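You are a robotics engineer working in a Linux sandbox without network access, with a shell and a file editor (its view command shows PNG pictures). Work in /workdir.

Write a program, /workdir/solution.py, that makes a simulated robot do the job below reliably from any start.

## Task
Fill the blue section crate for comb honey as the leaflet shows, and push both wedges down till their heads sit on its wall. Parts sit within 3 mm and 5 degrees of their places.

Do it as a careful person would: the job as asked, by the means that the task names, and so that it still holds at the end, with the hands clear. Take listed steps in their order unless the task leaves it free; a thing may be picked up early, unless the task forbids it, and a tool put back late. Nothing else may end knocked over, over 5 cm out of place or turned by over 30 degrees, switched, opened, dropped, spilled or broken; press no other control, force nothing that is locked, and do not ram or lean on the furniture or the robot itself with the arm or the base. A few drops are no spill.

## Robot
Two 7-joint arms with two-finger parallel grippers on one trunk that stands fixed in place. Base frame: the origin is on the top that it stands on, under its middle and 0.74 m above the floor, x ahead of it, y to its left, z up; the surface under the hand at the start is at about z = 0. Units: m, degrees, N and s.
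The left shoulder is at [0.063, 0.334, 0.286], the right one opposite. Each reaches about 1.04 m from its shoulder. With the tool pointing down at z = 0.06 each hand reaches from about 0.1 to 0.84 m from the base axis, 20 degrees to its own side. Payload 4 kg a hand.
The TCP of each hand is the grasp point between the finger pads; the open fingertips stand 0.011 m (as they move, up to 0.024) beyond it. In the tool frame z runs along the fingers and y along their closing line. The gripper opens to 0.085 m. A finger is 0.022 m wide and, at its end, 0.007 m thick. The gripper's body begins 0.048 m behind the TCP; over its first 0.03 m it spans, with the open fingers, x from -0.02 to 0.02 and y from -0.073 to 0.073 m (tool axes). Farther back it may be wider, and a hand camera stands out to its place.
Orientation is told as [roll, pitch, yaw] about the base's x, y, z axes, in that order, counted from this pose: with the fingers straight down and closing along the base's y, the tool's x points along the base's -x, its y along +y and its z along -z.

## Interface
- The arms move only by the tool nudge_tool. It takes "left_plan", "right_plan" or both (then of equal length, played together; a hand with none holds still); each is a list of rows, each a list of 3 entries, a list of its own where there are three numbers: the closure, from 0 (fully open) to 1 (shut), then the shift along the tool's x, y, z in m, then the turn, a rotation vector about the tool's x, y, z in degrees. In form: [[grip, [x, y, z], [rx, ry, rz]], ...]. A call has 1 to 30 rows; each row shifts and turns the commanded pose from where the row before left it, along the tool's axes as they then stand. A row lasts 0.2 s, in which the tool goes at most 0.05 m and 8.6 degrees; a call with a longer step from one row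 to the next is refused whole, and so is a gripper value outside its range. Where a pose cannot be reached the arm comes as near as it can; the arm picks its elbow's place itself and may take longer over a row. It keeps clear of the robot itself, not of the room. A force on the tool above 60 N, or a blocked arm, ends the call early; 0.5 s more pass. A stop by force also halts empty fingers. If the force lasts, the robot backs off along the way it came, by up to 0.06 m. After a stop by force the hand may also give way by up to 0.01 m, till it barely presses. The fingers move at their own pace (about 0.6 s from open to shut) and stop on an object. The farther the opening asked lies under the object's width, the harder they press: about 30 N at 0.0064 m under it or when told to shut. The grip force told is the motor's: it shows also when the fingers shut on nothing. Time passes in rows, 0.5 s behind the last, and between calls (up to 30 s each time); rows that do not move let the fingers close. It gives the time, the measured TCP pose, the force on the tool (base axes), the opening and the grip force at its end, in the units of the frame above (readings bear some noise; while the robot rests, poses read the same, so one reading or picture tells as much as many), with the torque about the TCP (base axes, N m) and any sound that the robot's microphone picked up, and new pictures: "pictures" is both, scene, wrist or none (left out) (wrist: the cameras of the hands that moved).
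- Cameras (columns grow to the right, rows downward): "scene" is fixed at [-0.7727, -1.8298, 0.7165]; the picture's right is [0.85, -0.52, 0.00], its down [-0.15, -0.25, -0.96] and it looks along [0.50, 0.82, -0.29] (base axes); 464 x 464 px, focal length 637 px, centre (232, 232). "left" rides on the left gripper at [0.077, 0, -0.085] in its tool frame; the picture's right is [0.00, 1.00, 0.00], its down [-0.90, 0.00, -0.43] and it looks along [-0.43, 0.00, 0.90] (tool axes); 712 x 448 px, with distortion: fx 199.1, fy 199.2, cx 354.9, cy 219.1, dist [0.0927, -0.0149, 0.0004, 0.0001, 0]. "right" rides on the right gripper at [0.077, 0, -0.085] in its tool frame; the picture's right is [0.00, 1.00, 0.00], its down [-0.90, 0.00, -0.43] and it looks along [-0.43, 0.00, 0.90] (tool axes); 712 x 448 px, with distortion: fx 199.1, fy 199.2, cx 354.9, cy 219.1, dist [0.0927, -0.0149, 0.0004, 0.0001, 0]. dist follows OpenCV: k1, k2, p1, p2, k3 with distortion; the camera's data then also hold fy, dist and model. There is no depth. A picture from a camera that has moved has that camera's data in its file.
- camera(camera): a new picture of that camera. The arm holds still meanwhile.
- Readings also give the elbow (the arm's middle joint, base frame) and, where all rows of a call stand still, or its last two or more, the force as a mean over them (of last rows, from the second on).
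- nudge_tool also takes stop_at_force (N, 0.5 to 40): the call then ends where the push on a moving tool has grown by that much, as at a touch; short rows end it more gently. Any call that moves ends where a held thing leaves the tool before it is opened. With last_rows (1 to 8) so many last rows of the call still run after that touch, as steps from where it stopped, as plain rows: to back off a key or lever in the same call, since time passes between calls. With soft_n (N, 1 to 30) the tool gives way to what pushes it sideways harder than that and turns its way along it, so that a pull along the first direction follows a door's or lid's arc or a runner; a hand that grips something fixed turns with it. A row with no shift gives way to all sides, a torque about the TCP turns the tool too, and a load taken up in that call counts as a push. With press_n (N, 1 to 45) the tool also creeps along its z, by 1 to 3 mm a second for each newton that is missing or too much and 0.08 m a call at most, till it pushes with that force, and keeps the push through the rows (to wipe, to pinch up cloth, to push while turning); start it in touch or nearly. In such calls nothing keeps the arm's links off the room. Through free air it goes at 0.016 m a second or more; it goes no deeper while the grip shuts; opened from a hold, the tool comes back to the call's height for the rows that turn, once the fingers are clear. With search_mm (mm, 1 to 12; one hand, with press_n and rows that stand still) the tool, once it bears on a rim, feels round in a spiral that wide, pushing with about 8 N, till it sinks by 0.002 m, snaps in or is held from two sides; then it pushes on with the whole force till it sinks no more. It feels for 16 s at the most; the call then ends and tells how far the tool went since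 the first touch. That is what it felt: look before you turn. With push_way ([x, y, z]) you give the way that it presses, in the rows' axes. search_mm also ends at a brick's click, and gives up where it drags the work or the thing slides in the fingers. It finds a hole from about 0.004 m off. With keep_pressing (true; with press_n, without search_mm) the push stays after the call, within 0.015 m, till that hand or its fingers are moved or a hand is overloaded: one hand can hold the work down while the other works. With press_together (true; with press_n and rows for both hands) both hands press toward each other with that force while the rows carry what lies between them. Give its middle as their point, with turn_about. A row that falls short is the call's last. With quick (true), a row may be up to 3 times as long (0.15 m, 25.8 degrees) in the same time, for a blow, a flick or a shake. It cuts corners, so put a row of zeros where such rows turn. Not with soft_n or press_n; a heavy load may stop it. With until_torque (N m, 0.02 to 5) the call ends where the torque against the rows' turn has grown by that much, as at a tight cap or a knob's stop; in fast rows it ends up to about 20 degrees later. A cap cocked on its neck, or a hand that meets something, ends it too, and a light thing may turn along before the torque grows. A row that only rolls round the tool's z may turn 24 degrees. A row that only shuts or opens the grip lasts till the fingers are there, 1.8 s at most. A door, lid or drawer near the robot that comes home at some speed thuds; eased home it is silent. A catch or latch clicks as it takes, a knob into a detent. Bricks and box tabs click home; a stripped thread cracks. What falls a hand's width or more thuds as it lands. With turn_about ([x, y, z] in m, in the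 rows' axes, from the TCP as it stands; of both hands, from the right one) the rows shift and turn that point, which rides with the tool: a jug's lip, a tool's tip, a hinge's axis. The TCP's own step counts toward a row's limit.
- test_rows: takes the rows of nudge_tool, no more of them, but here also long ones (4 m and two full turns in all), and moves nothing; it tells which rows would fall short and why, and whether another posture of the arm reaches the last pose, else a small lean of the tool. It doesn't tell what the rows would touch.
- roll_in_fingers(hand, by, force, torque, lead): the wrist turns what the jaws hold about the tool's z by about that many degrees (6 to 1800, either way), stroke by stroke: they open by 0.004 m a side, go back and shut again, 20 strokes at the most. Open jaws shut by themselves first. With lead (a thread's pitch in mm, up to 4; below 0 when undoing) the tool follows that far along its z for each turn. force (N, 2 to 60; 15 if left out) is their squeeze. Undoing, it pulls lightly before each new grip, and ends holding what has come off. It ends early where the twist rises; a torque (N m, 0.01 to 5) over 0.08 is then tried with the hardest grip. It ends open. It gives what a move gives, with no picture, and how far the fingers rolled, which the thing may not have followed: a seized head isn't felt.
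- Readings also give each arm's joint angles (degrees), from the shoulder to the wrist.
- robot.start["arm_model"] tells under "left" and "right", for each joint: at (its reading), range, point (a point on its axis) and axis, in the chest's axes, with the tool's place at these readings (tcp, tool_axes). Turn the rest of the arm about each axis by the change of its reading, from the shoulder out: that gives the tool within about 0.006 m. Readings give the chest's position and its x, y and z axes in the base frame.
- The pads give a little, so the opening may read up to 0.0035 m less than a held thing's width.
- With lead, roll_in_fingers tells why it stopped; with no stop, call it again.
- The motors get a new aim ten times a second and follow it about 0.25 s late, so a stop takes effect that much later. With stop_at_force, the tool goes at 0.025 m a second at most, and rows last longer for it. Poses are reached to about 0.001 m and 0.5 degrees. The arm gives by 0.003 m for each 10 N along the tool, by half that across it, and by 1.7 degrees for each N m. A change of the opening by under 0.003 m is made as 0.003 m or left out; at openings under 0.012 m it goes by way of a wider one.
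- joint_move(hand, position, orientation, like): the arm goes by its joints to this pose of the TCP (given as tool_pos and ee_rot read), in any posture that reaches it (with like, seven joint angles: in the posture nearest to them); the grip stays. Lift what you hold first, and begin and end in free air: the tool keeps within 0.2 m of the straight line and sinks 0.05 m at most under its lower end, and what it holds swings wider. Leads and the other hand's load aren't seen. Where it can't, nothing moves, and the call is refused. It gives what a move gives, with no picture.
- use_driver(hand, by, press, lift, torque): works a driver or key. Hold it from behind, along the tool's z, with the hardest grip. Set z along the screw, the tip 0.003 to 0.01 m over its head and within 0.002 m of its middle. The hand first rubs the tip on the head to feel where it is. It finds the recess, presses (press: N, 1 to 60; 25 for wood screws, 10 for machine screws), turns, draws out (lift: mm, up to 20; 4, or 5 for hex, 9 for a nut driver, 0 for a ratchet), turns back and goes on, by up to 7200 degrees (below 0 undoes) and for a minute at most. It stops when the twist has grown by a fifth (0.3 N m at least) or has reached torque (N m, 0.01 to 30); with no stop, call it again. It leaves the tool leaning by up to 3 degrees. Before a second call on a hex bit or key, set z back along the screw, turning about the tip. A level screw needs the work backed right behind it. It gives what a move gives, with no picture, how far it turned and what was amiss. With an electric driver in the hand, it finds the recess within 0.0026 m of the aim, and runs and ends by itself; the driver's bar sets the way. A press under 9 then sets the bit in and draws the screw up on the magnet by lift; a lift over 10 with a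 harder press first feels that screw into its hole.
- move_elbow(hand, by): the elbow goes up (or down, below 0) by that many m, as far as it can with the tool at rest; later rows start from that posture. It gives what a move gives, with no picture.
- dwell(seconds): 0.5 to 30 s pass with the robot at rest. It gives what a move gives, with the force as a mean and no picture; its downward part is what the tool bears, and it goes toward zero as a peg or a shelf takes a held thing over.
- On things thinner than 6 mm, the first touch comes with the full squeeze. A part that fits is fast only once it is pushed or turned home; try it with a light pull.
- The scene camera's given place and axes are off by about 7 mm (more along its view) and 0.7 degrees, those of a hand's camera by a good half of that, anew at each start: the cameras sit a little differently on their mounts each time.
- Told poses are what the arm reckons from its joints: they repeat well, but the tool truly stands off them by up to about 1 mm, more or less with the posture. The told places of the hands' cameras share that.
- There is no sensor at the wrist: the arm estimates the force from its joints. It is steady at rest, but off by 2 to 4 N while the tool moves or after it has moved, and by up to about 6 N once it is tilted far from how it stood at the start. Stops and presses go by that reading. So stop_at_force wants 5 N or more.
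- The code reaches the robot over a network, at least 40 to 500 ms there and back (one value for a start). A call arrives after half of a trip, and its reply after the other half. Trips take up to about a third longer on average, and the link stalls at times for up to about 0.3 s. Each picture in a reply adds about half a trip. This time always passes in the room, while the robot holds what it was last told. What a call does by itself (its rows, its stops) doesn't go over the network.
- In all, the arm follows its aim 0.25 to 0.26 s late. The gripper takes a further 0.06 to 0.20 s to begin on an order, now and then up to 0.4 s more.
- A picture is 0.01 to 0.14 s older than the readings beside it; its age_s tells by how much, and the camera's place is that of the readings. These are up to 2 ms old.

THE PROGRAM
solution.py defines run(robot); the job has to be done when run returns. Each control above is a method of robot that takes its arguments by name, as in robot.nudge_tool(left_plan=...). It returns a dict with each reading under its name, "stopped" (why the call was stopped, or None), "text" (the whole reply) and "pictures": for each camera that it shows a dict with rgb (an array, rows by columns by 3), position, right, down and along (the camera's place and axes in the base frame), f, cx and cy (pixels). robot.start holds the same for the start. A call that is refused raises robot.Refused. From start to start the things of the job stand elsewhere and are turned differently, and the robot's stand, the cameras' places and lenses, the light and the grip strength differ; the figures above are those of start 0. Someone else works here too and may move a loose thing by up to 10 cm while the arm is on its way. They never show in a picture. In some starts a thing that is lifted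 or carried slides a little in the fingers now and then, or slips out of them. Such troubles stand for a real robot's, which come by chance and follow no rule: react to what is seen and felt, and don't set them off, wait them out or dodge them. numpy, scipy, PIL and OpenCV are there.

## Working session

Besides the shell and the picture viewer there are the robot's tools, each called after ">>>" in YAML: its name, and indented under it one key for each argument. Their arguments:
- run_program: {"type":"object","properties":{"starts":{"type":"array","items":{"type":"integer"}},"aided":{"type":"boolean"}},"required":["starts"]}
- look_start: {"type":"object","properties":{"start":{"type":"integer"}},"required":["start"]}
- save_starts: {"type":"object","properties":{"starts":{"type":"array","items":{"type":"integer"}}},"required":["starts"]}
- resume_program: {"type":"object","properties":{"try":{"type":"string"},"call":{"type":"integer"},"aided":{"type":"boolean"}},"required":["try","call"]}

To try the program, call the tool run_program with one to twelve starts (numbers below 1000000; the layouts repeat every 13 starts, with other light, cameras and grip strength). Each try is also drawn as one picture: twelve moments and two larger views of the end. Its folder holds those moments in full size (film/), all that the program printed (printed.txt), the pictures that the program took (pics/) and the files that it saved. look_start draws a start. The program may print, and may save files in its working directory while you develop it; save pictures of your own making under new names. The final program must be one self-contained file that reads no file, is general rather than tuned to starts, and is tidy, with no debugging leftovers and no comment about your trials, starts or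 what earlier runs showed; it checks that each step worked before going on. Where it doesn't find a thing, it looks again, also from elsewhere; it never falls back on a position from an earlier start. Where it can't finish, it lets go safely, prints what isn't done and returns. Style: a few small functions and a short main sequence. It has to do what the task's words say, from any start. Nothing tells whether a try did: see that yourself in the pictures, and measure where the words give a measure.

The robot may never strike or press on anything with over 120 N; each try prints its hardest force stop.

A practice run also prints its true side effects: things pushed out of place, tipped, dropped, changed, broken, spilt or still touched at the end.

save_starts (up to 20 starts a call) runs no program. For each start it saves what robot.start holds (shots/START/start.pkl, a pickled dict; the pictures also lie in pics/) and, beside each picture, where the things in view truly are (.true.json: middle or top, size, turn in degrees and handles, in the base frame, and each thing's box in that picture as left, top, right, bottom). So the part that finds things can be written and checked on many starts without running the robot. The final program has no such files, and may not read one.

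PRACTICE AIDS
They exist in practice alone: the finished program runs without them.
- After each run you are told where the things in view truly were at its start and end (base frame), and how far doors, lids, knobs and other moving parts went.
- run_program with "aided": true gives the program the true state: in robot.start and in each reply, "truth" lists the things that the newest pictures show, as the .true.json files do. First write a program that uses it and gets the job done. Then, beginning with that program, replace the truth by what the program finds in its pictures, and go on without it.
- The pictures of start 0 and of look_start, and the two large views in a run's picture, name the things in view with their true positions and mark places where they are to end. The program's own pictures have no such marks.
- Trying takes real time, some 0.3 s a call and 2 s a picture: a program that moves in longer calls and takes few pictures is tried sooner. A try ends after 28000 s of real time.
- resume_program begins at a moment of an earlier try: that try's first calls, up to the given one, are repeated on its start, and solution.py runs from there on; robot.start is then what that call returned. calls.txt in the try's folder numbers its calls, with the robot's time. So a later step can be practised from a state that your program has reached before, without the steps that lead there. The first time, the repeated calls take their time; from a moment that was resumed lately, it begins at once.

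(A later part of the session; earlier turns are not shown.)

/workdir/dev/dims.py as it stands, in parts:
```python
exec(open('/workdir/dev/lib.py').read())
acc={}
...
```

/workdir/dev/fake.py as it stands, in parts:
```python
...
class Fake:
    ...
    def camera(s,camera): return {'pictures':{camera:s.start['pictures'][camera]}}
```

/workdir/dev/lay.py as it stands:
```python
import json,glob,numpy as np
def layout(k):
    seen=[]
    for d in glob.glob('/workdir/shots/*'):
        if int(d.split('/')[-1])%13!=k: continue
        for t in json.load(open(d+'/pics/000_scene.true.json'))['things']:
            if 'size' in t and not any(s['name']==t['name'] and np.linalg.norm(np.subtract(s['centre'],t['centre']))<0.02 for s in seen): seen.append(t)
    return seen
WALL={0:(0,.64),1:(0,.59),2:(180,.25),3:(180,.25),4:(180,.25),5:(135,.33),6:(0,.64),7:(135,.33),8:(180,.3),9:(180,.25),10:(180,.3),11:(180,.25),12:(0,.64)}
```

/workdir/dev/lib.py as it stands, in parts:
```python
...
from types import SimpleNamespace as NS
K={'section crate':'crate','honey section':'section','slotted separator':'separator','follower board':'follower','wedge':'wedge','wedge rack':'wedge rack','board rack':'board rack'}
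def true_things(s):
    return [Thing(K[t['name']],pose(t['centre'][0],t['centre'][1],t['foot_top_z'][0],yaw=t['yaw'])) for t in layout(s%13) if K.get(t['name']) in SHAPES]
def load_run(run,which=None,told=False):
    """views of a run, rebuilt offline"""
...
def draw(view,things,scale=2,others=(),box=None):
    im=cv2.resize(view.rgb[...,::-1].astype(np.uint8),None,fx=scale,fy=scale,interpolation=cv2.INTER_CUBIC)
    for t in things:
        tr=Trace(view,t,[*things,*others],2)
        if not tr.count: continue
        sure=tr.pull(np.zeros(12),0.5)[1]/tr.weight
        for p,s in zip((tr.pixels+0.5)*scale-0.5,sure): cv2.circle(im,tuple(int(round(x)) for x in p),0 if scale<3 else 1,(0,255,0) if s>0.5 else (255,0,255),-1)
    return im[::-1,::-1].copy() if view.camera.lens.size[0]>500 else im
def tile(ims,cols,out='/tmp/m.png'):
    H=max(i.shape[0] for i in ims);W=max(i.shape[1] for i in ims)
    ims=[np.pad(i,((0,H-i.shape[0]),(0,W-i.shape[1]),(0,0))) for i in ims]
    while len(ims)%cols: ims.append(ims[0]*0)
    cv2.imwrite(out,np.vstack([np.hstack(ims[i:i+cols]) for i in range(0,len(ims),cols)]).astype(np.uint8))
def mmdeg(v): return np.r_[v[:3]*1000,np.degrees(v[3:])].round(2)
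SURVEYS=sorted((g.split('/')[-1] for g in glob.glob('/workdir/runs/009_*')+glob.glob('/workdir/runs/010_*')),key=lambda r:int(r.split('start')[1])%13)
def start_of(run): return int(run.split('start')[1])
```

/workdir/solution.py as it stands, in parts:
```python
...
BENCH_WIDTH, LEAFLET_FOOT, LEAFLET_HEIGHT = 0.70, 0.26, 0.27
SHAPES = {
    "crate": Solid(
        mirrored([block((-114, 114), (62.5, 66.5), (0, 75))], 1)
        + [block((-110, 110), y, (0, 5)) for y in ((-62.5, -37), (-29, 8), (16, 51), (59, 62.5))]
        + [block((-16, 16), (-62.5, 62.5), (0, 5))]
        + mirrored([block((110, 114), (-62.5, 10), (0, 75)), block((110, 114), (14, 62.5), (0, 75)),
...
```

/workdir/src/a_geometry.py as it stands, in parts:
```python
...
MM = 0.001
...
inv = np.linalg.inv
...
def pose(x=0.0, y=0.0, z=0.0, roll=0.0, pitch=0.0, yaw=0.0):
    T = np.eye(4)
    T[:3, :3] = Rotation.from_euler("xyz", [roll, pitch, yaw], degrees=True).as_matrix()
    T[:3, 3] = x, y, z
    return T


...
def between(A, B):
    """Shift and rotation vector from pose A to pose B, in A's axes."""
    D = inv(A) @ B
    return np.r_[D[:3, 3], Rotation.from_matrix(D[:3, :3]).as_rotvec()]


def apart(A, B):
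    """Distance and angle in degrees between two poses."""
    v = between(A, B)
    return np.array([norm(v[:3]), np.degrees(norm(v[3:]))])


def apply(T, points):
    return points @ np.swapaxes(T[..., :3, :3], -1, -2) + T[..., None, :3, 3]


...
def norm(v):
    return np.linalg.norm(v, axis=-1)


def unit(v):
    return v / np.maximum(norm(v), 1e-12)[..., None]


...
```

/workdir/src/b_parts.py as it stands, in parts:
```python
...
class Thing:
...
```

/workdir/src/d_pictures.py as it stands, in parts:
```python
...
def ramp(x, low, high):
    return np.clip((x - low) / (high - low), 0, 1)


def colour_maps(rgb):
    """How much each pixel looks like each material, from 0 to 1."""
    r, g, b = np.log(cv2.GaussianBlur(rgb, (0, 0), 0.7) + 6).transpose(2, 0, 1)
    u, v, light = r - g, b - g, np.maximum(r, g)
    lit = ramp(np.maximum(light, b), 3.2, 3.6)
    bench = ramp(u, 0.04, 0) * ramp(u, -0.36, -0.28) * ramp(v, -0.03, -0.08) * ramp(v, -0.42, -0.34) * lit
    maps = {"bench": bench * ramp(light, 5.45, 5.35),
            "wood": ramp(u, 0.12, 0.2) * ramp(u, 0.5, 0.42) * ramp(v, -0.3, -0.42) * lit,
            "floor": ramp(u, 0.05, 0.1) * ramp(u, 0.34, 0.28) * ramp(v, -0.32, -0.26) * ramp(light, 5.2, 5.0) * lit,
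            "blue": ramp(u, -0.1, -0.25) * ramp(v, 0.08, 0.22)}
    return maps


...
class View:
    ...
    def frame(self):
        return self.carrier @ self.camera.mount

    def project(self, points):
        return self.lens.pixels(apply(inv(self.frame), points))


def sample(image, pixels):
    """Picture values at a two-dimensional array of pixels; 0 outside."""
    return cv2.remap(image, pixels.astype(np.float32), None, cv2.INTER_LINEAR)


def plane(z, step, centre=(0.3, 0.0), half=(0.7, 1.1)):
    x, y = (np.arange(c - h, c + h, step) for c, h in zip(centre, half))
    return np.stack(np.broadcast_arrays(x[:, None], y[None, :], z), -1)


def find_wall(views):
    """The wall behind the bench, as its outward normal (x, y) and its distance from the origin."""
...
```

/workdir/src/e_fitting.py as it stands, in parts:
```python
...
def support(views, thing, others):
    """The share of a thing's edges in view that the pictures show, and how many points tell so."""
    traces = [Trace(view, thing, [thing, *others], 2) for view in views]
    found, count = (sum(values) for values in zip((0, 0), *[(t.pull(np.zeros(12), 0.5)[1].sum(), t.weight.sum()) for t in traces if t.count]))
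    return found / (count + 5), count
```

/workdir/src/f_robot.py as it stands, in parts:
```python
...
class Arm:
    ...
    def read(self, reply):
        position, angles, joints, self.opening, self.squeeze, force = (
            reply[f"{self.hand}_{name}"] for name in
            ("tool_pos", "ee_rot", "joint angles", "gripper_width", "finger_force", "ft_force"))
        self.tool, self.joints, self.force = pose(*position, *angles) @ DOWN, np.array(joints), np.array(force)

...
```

View /tmp/m.png

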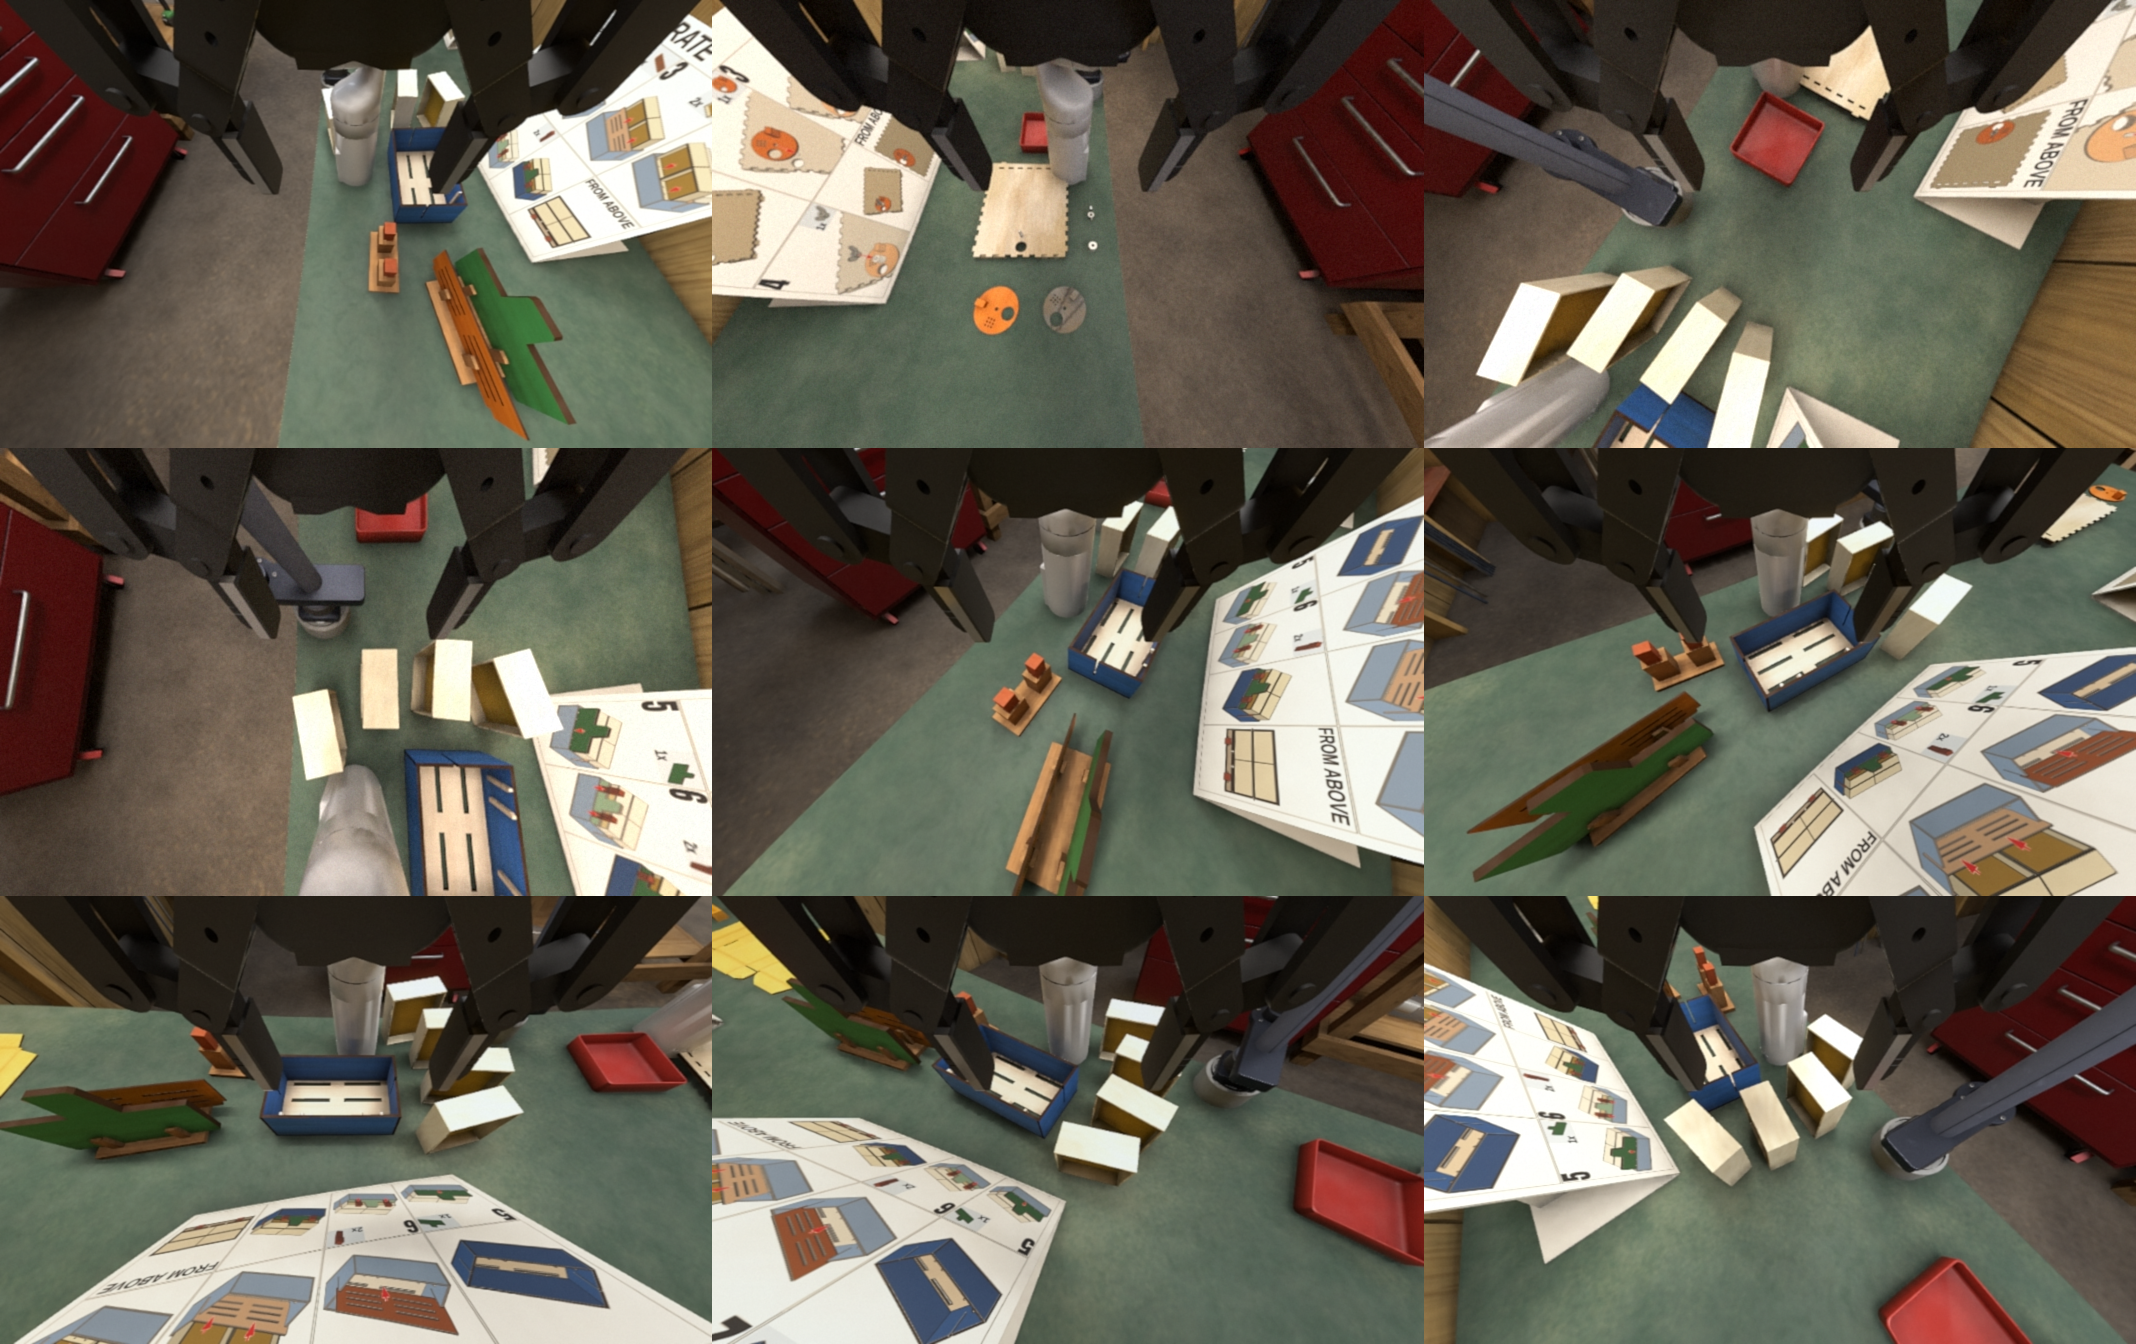

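```bash
cd /workdir; python - <<'E'
exec(open('/workdir/dev/lib.py').read())
import collections
H=collections.defaultdict(list)
for k in range(13):
    L=layout(k); c=[t for t in L if t['name']=='section crate'][0]
    a,d=WALL[k]; n=np.array([np.cos(np.radians(a)),np.sin(np.radians(a))])
    for t in L: H[t['name']].append((t['foot_top_z'][1],norm(np.subtract(t['centre'],c['centre'])[:2]),d-n@t['centre'][:2]))
    print(k,'crate',c['centre'][:2],c['yaw'],'|',' '.join(f"{t['name'].split()[-1][:3]}({t['centre'][0]:.2f},{t['centre'][1]:.2f},{t['yaw']:.0f})" for t in L if t['name'] in('honey section','slotted separator','wedge rack')))
for k,v in H.items():
    v=np.array(v); print(k,len(v),'top',v[:,0].max(),'dist',v[:,1].min().round(2),v[:,1].max().round(2),'depth',v[:,2].min().round(2),v[:,2].max().round(2))
E
```

```text
0 crate [0.216, -0.371] 90.0 | sep(0.24,-0.70,-80) sec(0.01,-0.21,-78) sec(0.19,-0.14,-95) sec(0.28,-0.16,-74) rac(0.12,-0.58,-93) sec(0.10,-0.15,-90)
1 crate [0.162, 0.058] -90.0 | sep(0.18,-0.21,-74) sec(0.22,0.39,63) sec(0.04,0.22,-6) sec(0.23,0.27,8) sec(-0.00,0.10,-6)
2 crate [0.215, 0.462] 91.0 | sep(0.18,0.80,86) sec(0.34,0.48,-107) sec(0.35,0.27,-47) sec(0.20,0.23,89) sec(0.05,0.17,-30) rac(0.37,0.68,86)
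3 crate [0.201, -0.294] 88.0 | sep(0.23,-0.00,81) sec(0.11,-0.64,-72) sec(0.29,-0.52,173) sec(0.37,-0.31,42) sec(0.05,-0.48,-82) rac(0.38,-0.04,91)
4 crate [0.207, -0.338] 93.0 | sep(0.18,-0.06,71) sec(0.37,-0.55,75) sec(0.36,-0.28,-43) sec(0.21,-0.56,3) sec(0.07,-0.47,73) rac(0.34,-0.08,58)
5 crate [0.587, 0.178] 44.0 | sep(0.63,0.50,59) sec(0.42,-0.05,71) sec(0.35,0.06,-137) sec(0.39,0.25,70) sec(0.51,0.35,131) rac(0.67,0.39,30)
6 crate [0.267, 0.078] 112.0 | sep(0.26,-0.19,-105) sec(0.09,0.21,35) sec(0.06,0.11,-170) sec(0.19,0.35,-53) sec(0.32,0.33,-155) rac(0.10,-0.02,-96)
7 crate [0.451, 0.285] -119.0 | sep(0.72,0.46,55) sec(0.14,0.23,-43) sec(0.61,0.19,104) sec(0.37,-0.06,129) sec(0.53,0.08,124) rac(0.73,0.32,66)
8 crate [0.167, 0.547] 86.0 | sep(0.14,0.80,90) sec(0.33,0.46,-67) sec(0.26,0.28,81) sec(0.01,0.20,90) sec(0.01,0.49,91) rac(0.34,0.72,90)
9 crate [0.248, -0.282] -173.0 | sep(0.17,-0.04,87) sec(0.36,-0.46,96) sec(0.07,-0.46,45) sec(0.27,-0.46,69) sec(0.08,-0.57,160) rac(0.28,-0.10,100)
10 crate [0.197, 0.516] 176.0 | sep(0.11,0.74,112) sec(0.34,0.20,90) sec(0.16,0.22,98) sec(0.22,0.38,19) sec(0.03,0.21,-141) rac(0.26,0.72,106)
11 crate [0.223, 0.246] 87.0 | sep(0.24,0.57,105) sec(0.40,0.17,99) sec(0.23,0.03,105) sec(0.39,0.33,22) sec(0.08,0.19,-54) rac(0.35,0.47,89)
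12 crate [0.275, -0.481] -177.0 | sep(0.20,-0.71,-63) sec(0.00,-0.20,-132) sec(0.03,-0.50,-33) sec(0.13,-0.16,-102) sec(0.24,-0.29,-116) rac(0.05,-0.71,-93)
section crate 13 top 0.075 dist 0.0 0.0 depth 0.36 0.62
slotted separator 13 top 0.084 dist 0.24 0.34 depth 0.38 0.51
honey section 52 top 0.108 dist 0.13 0.39 depth 0.27 0.66
follower board 13 top 0.145 dist 0.21 0.36 depth 0.33 0.46
wedge 26 top 0.092 dist 0.15 0.35 depth 0.52 0.64
wedge rack 12 top 0.06 dist 0.18 0.32 depth 0.52 0.64
board rack 12 top 0.042 dist 0.22 0.35 depth 0.36 0.49
section crate leaflet 7 top 0.265 dist 0.25 0.48 depth 0.12 0.19
scrap tray 6 top 0.03 dist 0.55 0.67 depth 0.52 0.53
```

```bash
cd /workdir; python - <<'E'
import re
s=open('src/d_pictures.py').read()
s=s.replace('''            "blue": ramp(u, -0.1, -0.25) * ramp(v, 0.08, 0.22)}
    return maps''','''            "blue": ramp(u, -0.1, -0.25) * ramp(v, 0.08, 0.22),
            "pale": ramp(light, 5.05, 5.35) * ramp(u, -0.14, -0.08) * ramp(u, 0.24, 0.16) * ramp(v, -0.45, -0.35),
            "green": ramp(u, -0.1, -0.25) * ramp(v, -0.36, -0.48),
            "orange": ramp(u, 0.36, 0.48) * ramp(v, -0.25, -0.38),
            "brown": ramp(u, 0.18, 0.26) * ramp(v, -0.25, -0.36)}
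    return maps''')
open('src/d_pictures.py','w').write(s)
E
cat > src/e_finding.py <<'E'
E
rm src/e_finding.py
cat > src/ea_finding.py <<'E'

# ---------------------------------------------------------------- finding things

GRID = 0.004
# The material a thing is told by, the height of its foot, and the height above that at which it shows best.
SIGNS = {"crate": ("blue", 0, 0.05), "section": ("pale", 0, 0.107), "separator": ("orange", 0.01, 0.06),
         "follower": ("green", 0.01, 0.07), "wedge": ("orange", 0.01, 0.078), "wedge rack": ("brown", 0, 0.008)}


def slice_map(views, material, grid):
    """How much the views agree that there is this material at each point of the grid."""
    seen, total = 0, 0.2
    for view in views:
        pixels = view.project(grid)
        weight = sample(view.free, pixels) * np.minimum(1, view.lens.focal[0] * 2 * MM / norm(grid - view.frame[:3, 3])) ** 2
        seen, total = seen + weight * sample(view.maps[material], pixels), total + weight
    return (seen / total).astype(np.float32)


def candidates(views, kind, wall, centre, radius):
    """Poses at which the colours suggest a thing of this kind, the likeliest first."""
    material, foot, height = SIGNS[kind]
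    shape = SHAPES[kind]
    grid = plane(foot + height, GRID, centre, (radius + 0.13,) * 2)
    evidence = slice_map(views, material, grid)
    reach = GRID * (int(shape.high[0] / GRID) + 14.5)
    scores, yaws = [], np.arange(0, 180, 5)
    for yaw in yaws:
        distance = shape.distance(apply(pose(yaw=-yaw), plane(height, GRID, (GRID / 2,) * 2, (reach,) * 2)) * (1, 1, 0) + (0, 0, height))
        inside, around = ramp(distance, GRID, 0), ramp(distance, 0.006, 0.012) * (distance < 0.03)
        scores.append(cv2.filter2D(evidence, -1, inside / inside.sum() - 0.7 * around / around.sum()))
    depth = wall[2] - grid[..., :2] @ wall[:2]
    best = np.max(scores, 0) * (depth > LEAFLET_FOOT - 0.08) * (depth < BENCH_WIDTH + 0.03) * (norm(grid[..., :2] - centre) < radius)
    peaks = np.argwhere((best == ndimage.maximum_filter(best, 9)) & (best > 0.05))
    for i, j in sorted(peaks, key=lambda cell: -best[tuple(cell)]):
        yield best[i, j], pose(*grid[i, j, :2], foot, yaw=yaws[np.argmax([s[i, j] for s in scores])])
E
cat > dev/t_cand.py <<'E'
exec(open('/workdir/dev/lib.py').read())
import time,itertools
for run in SURVEYS:
    vs=load_run(run); T=true_things(start_of(run)); wall=find_wall(vs)
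    c=[t for t in T if t.kind=='crate'][0].pose[:2,3]
    out=[]; t0=time.time()
    for kind in SIGNS:
        r=[]
        for sc,P in itertools.islice(candidates(vs,kind,wall,c,0.55),{'section':7,'wedge':6}.get(kind,3)):
            ts=[t for t in T if t.kind==kind]
            if not ts: r.append(f'{sc:.2f}?'); continue
            t=min(ts,key=lambda t:apart(t.pose,P)[0]); d,a=apart(t.pose,P); a=min(a,180-a)
            r.append(f'{sc:.2f}'+(f'({d*1000:.0f},{a:.0f})' if d<0.03 else 'x'))
        out.append(kind[:3]+' '+' '.join(r))
    print(run[4:],' | '.join(out),f'{time.time()-t0:.1f}s')
E
python dev/t_cand.py
```

```text
start0 cra 0.45(4,0) 0.25x 0.21x | sec 0.85(3,0) 0.78(5,0) 0.78(1,1) 0.75(2,3) 0.48x 0.46x 0.46x | sep 0.54(5,0) 0.25x 0.24x | fol 0.46(8,0) 0.07x | wed 0.69(4,3) 0.69(5,7) 0.42x 0.31x 0.28x 0.27x | wed 0.76(2,2) 0.50x 0.25x 2.8s
start1 cra 0.40(0,0) 0.17x 0.16x | sec 0.82(4,1) 0.82(1,2) 0.80(2,3) 0.75(3,1) 0.46x 0.45x 0.45x | sep 0.59(4,1) 0.30x 0.27x | fol 0.48(4,1) | wed 0.81(2,23) 0.75(2,23) 0.63x 0.40x 0.36x 0.35x | wed 0.82? 0.48? 0.25? 2.6s
start2 cra 0.50(6,1) 0.26x 0.25x | sec 0.82(2,2) 0.78(1,1) 0.75(5,2) 0.73(3,0) 0.48x 0.46x 0.45x | sep 0.65(7,1) 0.27x 0.27x | fol 0.54(9,1) 0.05x | wed 0.64(4,14) 0.63(4,6) 0.47x 0.39x 0.35x 0.09x | wed 0.72(5,1) 0.64x 0.12x 2.6s
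start3 cra 0.55(0,2) 0.26x 0.22x | sec 0.84(1,2) 0.82(2,3) 0.79(1,3) 0.72(9,3) 0.46x 0.46x 0.42x | sep 0.51(1,1) 0.25x 0.25x | fol 0.60(4,1) | wed 0.70(4,1) 0.70(4,1) 0.33x 0.30x 0.25x 0.12x | wed 0.80(4,1) 0.68x 0.26x 2.8s
start4 cra 0.55(4,2) 0.24x 0.23x | sec 0.83(1,0) 0.82(1,2) 0.80(1,2) 0.73(2,2) 0.48x 0.37x 0.37x | sep 0.66(8,1) 0.23x 0.22x | fol 0.51(11,1) | wed 0.78(6,13) 0.74(4,77) 0.48x 0.48x 0.46x 0.06x | wed 0.80(1,2) 0.75x 0.32x 2.7s
start5 cra 0.36(8,1) 0.19x 0.19x | sec 0.84(3,4) 0.79(6,1) 0.78(6,2) 0.75(4,0) 0.51x 0.43x 0.41x | sep 0.66(8,1) 0.32x 0.30x | fol 0.51(5,6) 0.33x 0.28x | wed 0.68(2,15) 0.68(2,15) 0.62x 0.57x 0.54x 0.51x | wed 0.75(4,0) 0.50x 0.45x 3.3s
start6 cra 0.33(4,2) 0.17x 0.15x | sec 0.73(7,5) 0.68(2,0) 0.63(3,10) 0.63(3,2) 0.39x 0.39x 0.39x | sep 0.47(4,0) 0.24x 0.24x | fol 0.47(2,0) | wed 0.52(4,4) 0.48(3,6) 0.27x 0.26x 0.25x 0.22x | wed 0.74(5,4) 0.50x 0.29x 3.3s
start20 cra 0.44(6,1) 0.21x 0.20x | sec 0.75(11,1) 0.74(9,1) 0.66(11,1) 0.54x 0.49(11,3) 0.39x 0.38x | sep 0.53(7,0) 0.39x 0.33x | fol 0.43x 0.32(12,0) 0.26x | wed 0.60(4,76) 0.56x 0.55x 0.55x 0.54x 0.50(4,81) | wed 0.67(12,6) 0.41x 0.39x 2.8s
start8 cra 0.35(4,4) 0.20x 0.19x | sec 0.78(0,1) 0.78(1,2) 0.77(7,0) 0.73(2,1) 0.46x 0.45x 0.41x | sep 0.55(6,0) 0.26x 0.26x | fol 0.27(21,0) 0.26x 0.23x | wed 0.66(8,90) 0.63(9,90) 0.42x 0.35x 0.31x 0.24x | wed 0.79(2,0) 0.60x 0.26x 2.6s
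start9 cra 0.42(4,2) 0.17x 0.17x | sec 0.78(4,1) 0.76(7,1) 0.72(5,5) 0.69(8,5) 0.47x 0.35x 0.34x | sep 0.61(6,2) 0.27x 0.27x | fol 0.43(4,2) | wed 0.70(5,0) 0.69(4,0) 0.54x 0.36x 0.36x 0.36x | wed 0.74(3,0) 0.66x 0.26x 2.4s
start10 cra 0.44(4,1) 0.22x 0.21x | sec 0.79(1,0) 0.72(5,1) 0.66(0,2) 0.64(3,1) 0.51x 0.50x 0.46x | sep 0.55(6,2) 0.23x 0.21x | fol 0.28(6,3) 0.07x | wed 0.63(9,64) 0.57(8,84) 0.27x 0.24x 0.24x 0.22x | wed 0.76(4,1) 0.53x 0.21x 2.5s
start11 cra 0.39(8,3) 0.18x 0.18x | sec 0.82(4,0) 0.78(6,2) 0.77(9,1) 0.70(12,1) 0.51x 0.50x 0.48x | sep 0.66(5,0) 0.26x 0.26x | fol 0.55(9,5) 0.06x 0.06x | wed 0.54(5,1) 0.45(8,1) 0.41x 0.40x 0.33x 0.12x | wed 0.75(5,1) 0.70x 0.38x 3.1s
start12 cra 0.48(4,2) 0.24x 0.21x | sec 0.79(3,1) 0.73(1,3) 0.73(4,2) 0.68(3,2) 0.43x 0.36x 0.36x | sep 0.60(1,2) 0.27x 0.25x | fol 0.48(2,2) 0.13x 0.13x | wed 0.75(2,3) 0.75(3,3) 0.38x 0.37x 0.34x 0.27x | wed 0.80(4,2) 0.47x 0.40x 2.6s
```

```bash
cd /workdir; cat > /tmp/a.py <<'E'
exec(open('/workdir/dev/lib.py').read())
vs=load_run('010_start20')
tile([draw(v,[],1) for v in vs[3:]],3)
im=cv2.imread('/tmp/m.png'); cv2.imwrite('/tmp/m.png',cv2.resize(im,None,fx=0.75,fy=0.75,interpolation=cv2.INTER_AREA))
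E
python /tmp/a.py
```

```text
(no output)
```

View /tmp/m.png

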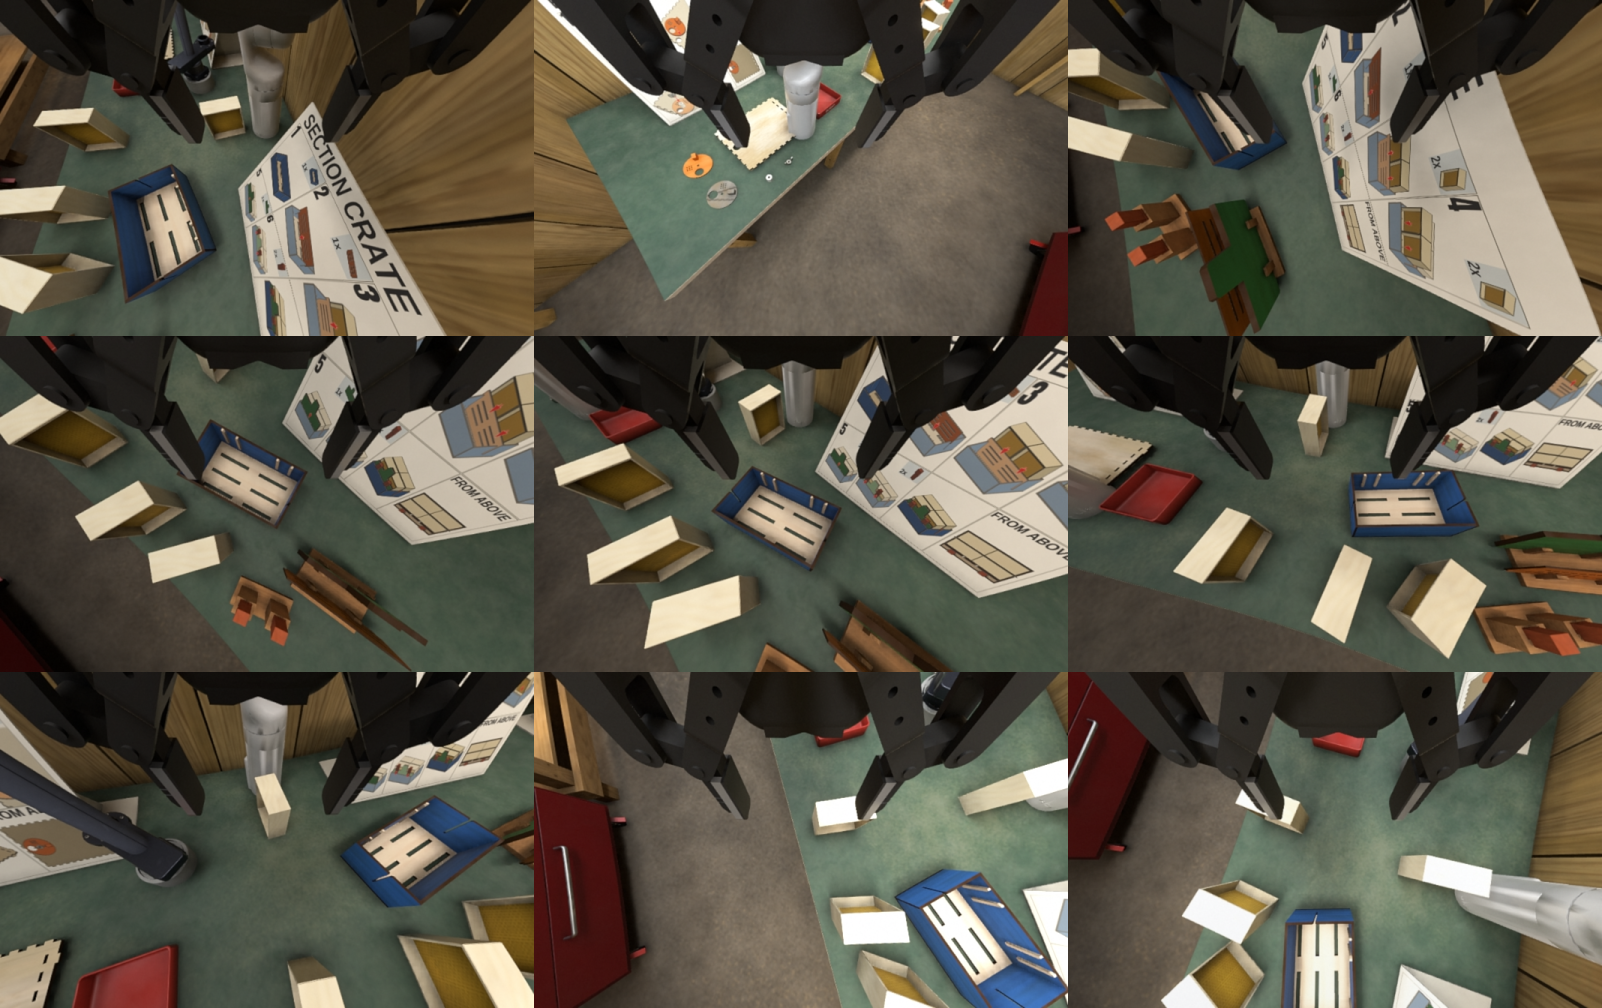

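```bash
cd /workdir; cat > dev/t_ver.py <<'E'
exec(open('/workdir/dev/lib.py').read())
import time,itertools
from multiprocessing import Pool
cv2.setNumThreads(1)
def trial(views,thing,others,ms):
    mounts={v.camera:v.camera.mount for v in views}
    fit(views,{thing:STANDING},others,ms,(5,2.5,1.3,0.8))
    r=support(views,thing,others)
    for c,m in mounts.items(): c.mount=m
    return r
def one(run):
    vs=load_run(run); T=true_things(start_of(run)); wall=find_wall(vs)
    c=[t for t in T if t.kind=='crate'][0].pose[:2,3]
    out=[]; t0=time.time(); known=[]
    for kind in SIGNS:
        if kind=='wedge': continue
        r=[]; res=[]
        for sc,P in itertools.islice(candidates(vs,kind,wall,c,0.55),{'section':6,'wedge':6}.get(kind,2)):
            ts=[t for t in T if t.kind==kind]
            ss=[]
            for fl in ((0,180) if kind in('crate','wedge rack') else (0,)):
                th=Thing(kind,P@pose(yaw=fl)); s,n=trial(vs,th,known,RAW_MOUNT if kind=='crate' else KNOWN_MOUNT); res.append((s,th))
                tag='?'
                if ts:
                    t=min(ts,key=lambda t:apart(t.pose,th.pose)[0]); d,a=apart(t.pose,th.pose)
                    if kind not in('crate','wedge rack'): a=min(a,180-a)
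                    tag=f'({d*1000:.0f},{a:.0f})' if d<0.03 and a<90 else 'x'
                ss.append(f'{s:.2f}{tag}')
            r.append('/'.join(ss))
        res.sort(key=lambda r:-r[0]); known+=[t for s,t in res[:4 if kind=='section' else 1]]
        if kind in('crate','section'): fit(vs,{t:STANDING for t in known},(),RAW_MOUNT,(2,1.2,0.8))
        out.append(kind[:3]+' '+' '.join(r))
    return run[4:]+' '+' | '.join(out)+f' {time.time()-t0:.1f}s'
with Pool(6) as p:
    for l in p.map(one,SURVEYS): print(l)
E
nproc; OMP_NUM_THREADS=1 python dev/t_ver.py
```

```text
2
start0 cra 0.75(1,0)/0.39x 0.34x/0.32x | sec 0.70(0,0) 0.56(1,0) 0.74(0,0) 0.66(1,0) 0.28x 0.26x | sep 0.64(1,0) 0.35x | fol 0.77(0,0) 0.19x | wed 0.62x/0.62(1,1) 0.44x/0.51x 17.3s
start1 cra 0.50x/0.82(1,0) 0.33x/0.36x | sec 0.76(1,0) 0.81(0,0) 0.69(1,0) 0.72(1,1) 0.40x 0.35x | sep 0.71(1,0) 0.31x | fol 0.80(1,0) | wed 0.60?/0.64? 0.55?/0.54? 17.8s
start2 cra 0.76(1,0)/0.40x 0.43x/0.25x | sec 0.79(1,0) 0.77(0,0) 0.78(1,1) 0.75(1,1) 0.46x 0.41x | sep 0.69(0,0) 0.27x | fol 0.78(0,0) 0.31x | wed 0.61(0,0)/0.58x 0.55x/0.49x 18.3s
start3 cra 0.79(0,0)/0.37x 0.28x/0.37x | sec 0.76(1,0) 0.78(1,0) 0.78(1,0) 0.77(0,0) 0.44x 0.37x | sep 0.73(1,0) 0.16x | fol 0.82(1,0) | wed 0.63(1,0)/0.60x 0.54x/0.46x 16.9s
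start4 cra 0.78(4,0)/0.41x 0.38x/0.40x | sec 0.80(4,0) 0.77(5,0) 0.76(4,1) 0.78(2,0) 0.36x 0.36x | sep 0.71(2,0) 0.25x | fol 0.80(3,0) | wed 0.59(4,0)/0.59x 0.52x/0.43x 17.2s
start5 cra 0.80(1,0)/0.47x 0.22x/0.23x | sec 0.75(1,0) 0.72(1,0) 0.77(1,0) 0.73(1,0) 0.17x 0.32x | sep 0.71(1,0) 0.27x | fol 0.78(1,0) 0.21x | wed 0.59(2,1)/0.62x 0.48x/0.45x 19.7s
start6 cra 0.82(1,0)/0.39x 0.33x/0.31x | sec 0.70(3,0) 0.71(1,0) 0.60(1,0) 0.69(2,0) 0.39x 0.44x | sep 0.67(1,0) 0.29x | fol 0.76(2,0) | wed 0.65x/0.64(2,1) 0.49x/0.52x 18.3s
start20 cra 0.39x/0.81(1,0) 0.27x/0.27x | sec 0.75(0,0) 0.71(1,0) 0.75(1,1) 0.79(1,0) 0.23x 0.34x | sep 0.64(1,0) 0.20x | fol 0.32x 0.74(1,0) | wed 0.55(3,2)/0.60x 0.46x/0.54x 18.5s
start8 cra 0.80(1,0)/0.49x 0.28x/0.28x | sec 0.79(1,0) 0.77(1,0) 0.76(1,0) 0.81(1,0) 0.44x 0.34x | sep 0.68(1,0) 0.23x | fol 0.79(1,0) 0.17x | wed 0.64(2,1)/0.63x 0.55x/0.50x 18.6s
start9 cra 0.54x/0.81(1,0) 0.30x/0.30x | sec 0.75(1,0) 0.81(1,0) 0.79(0,0) 0.81(1,0) 0.31x 0.28x | sep 0.68(1,0) 0.32x | fol 0.61(2,0) | wed 0.58(2,1)/0.54x 0.58x/0.54x 18.0s
start10 cra 0.74(1,0)/0.50x 0.24x/0.23x | sec 0.70(1,0) 0.58(2,1) 0.67(1,1) 0.70(1,0) 0.33x 0.38x | sep 0.58(1,0) 0.14x | fol 0.72(1,0) | wed 0.59(3,0)/0.58x 0.46x/0.46x 17.8s
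start11 cra 0.78(1,0)/0.35x 0.23x/0.25x | sec 0.74(1,1) 0.76(1,1) 0.75(1,0) 0.78(1,0) 0.35x 0.34x | sep 0.74(1,0) 0.22x | fol 0.77(1,0) 0.39x | wed 0.59(1,0)/0.58x 0.55x/0.52x 17.4s
start12 cra 0.50x/0.79(1,0) 0.37x/0.47x | sec 0.77(2,0) 0.78(1,0) 0.67(1,0) 0.72(2,0) 0.28x 0.38x | sep 0.67(2,0) 0.24x | fol 0.80(1,0) | wed 0.58x/0.66(1,1) 0.54x/0.46x 5.6s
```

```bash
cd /workdir; cat > /tmp/a.py <<'E'
exec(open('/workdir/dev/lib.py').read())
C=[]
for run in SURVEYS:
    T=true_things(start_of(run)); r=[t for t in T if t.kind=='wedge rack']
    if not r: continue
    r=r[0]
    for v in load_run(run)[3:]:
        pts=apply(r.pose,r.shape.corners.reshape(-1,3))
        px=v.project(pts)
        if (sample(v.free,px[None])>0.99).all():
            e=apply(inv(r.pose),v.frame[None,:3,3])[0]
            C.append((np.ptp(px,axis=0).max(),run,v,r,e,px))
C.sort(key=lambda c:-c[0])
ims=[]
for sz,run,v,r,e,px in C[:12]:
    # re-render with a virtual pinhole camera looking at the rack
    eye=v.frame[:3,3]; tgt=apply(r.pose,np.array([[0,0,0.04]]))[0]; z=unit(tgt-eye); x=unit(np.cross(z,[0,0,1])); y=np.cross(z,x)
    g=np.linspace(-0.085,0.085,400)
    P=tgt+g[None,:,None]*x+g[:,None,None]*y
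    im=cv2.remap(v.rgb,v.project(P).astype(np.float32),None,cv2.INTER_CUBIC)
    im=(255*(np.clip(im,0,255)/255)**0.7)[...,::-1].astype(np.uint8).copy()
    cv2.putText(im,str((e*1000).round()),(3,14),0,0.5,(255,255,255),1)
    ims.append(im)
tile(ims,4)
E
python /tmp/a.py
```

```text
(no output)
```

View /tmp/m.png

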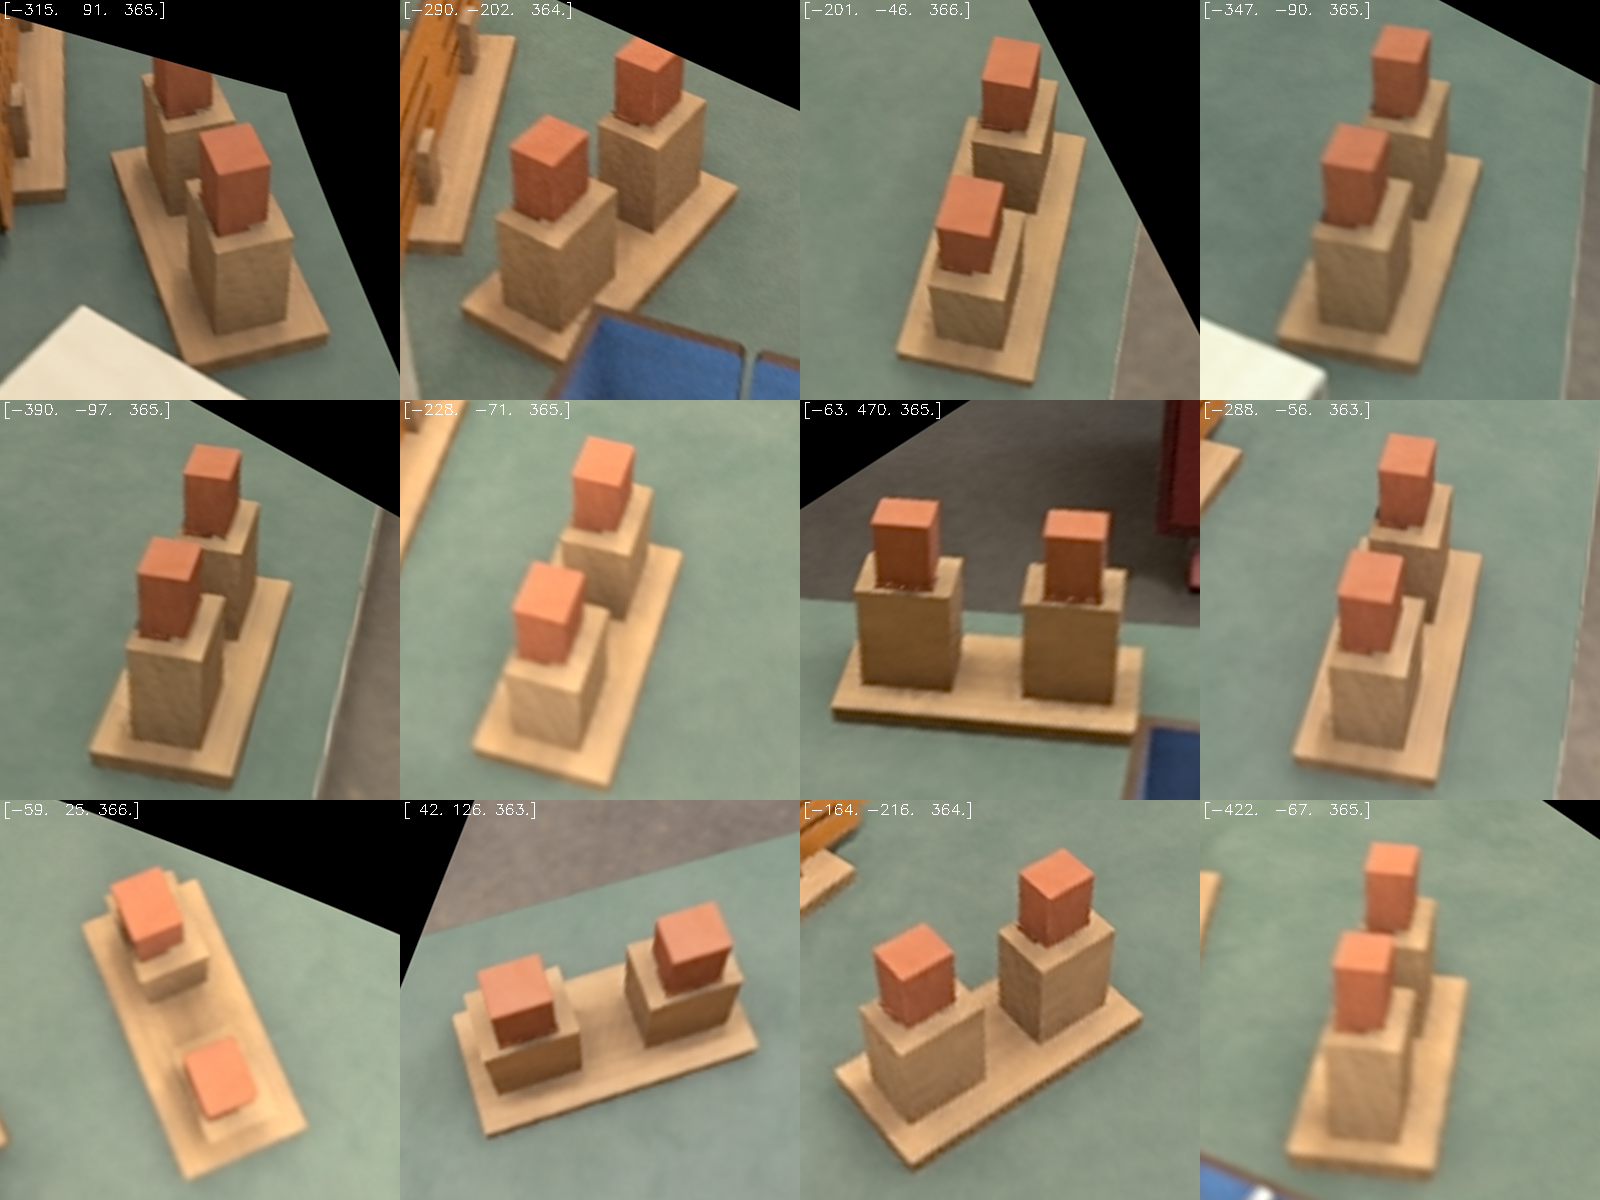

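```bash
cd /workdir; cat dev/dims.py; python - <<'E'
exec(open('/workdir/dev/lib.py').read())
for k in range(13):
    T=true_things(k); r=[t for t in T if t.kind=='wedge rack']
    if r: print(k,[mmdeg(between(r[0].pose,t.pose))[[0,1,2,5]] for t in T if t.kind=='wedge'])
E
```

```text
exec(open('/workdir/dev/lib.py').read())
acc={}
def gather(views,th,maxd=0.36):
    for v in views:
        for t in th:
            tr=Trace(v,t,th,3)
            if not tr.count: continue
            off,sure=tr.pull(np.zeros(12),0.8)
            near=norm(apply(t.pose,tr.points)-v.frame[:3,3])<maxd
            for p,d,r,o,s in zip(tr.points[near],tr.directions[near],tr.rates[near,:3]*MM,off[near],sure[near]):
                ax=np.abs(d).argmax(); q=p*1000; sg=np.ones(3); sg[0]=np.sign(q[0]) or 1
                if t.kind in('section','separator','follower'): sg[1]=np.sign(q[1])
                q=q*sg; r=r*sg
                key=(t.kind,int(ax),tuple(None if i==ax else round(float(q[i]),1) if abs(d[i])<1e-6 else -999 for i in range(3)))
                a=acc.setdefault(key,[np.zeros((3,3)),np.zeros(3),0,0]); a[0]+=s*np.outer(r,r); a[1]+=s*r*o; a[2]+=s; a[3]+=1
def report():
    for key in sorted(acc,key=lambda k:(k[0],k[1],[x or 0 for x in k[2]])):
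        A,b,s,n=acc[key]
        if n>8:
            x=np.linalg.solve(A+np.eye(3)*(0.5+0.02*np.trace(A)),b)
            print(key[0],key[2],' '.join(f'{x[i]:+.2f}' for i in range(3) if i!=key[1]),f'n={n} s={s/n:.2f}')
if __name__=='__main__':
    for run in SURVEYS:
        views=load_run(run,told=True)[1:]; th=true_things(start_of(run))
        fit(views,{t:STANDING for t in th},mount_slack=RAW_MOUNT,blurs=(4,2,1.2,0.8)); gather(views,th)
    report()
0 [array([-34.16,   2.22,  10.  ,  -0.  ]), array([35.  ,  0.83, 10.  , -0.  ])]
2 [array([-34.27,   2.62,  10.  ,  -0.  ]), array([34.91,  2.44, 10.  , -0.  ])]
3 [array([-34.96,   2.61,  10.  ,   0.  ]), array([35.05,  2.39, 10.  ,  0.  ])]
4 [array([-35.19,   1.59,  10.  ,   0.  ]), array([34.77,  2.86, 10.  ,  0.  ])]
5 [array([-35.71,   2.14,  10.  ,   0.  ]), array([35.11,  2.82, 10.  ,  0.  ])]
6 [array([-35.33,   1.31,  10.  ,  -0.  ]), array([34.91,  2.66, 10.  , -0.  ])]
7 [array([-34.83,   2.01,  10.  ,   0.  ]), array([35.03,  2.46, 10.  ,  0.  ])]
8 [array([-35.,   2.,  10.,   0.]), array([35.,  1., 10.,  0.])]
9 [array([-34.18,   1.96,  10.  ,   0.  ]), array([35.86,  1.8 , 10.  ,  0.  ])]
10 [array([-34.89,   1.68,  10.  ,  -0.  ]), array([35.03,  2.44, 10.  , -0.  ])]
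11 [array([-35.05,   2.39,  10.  ,   0.  ]), array([34.96,  2.61, 10.  ,  0.  ])]
12 [array([-35.16,   2.16,  10.  ,  -0.  ]), array([34.95,  1.83, 10.  , -0.  ])]
```

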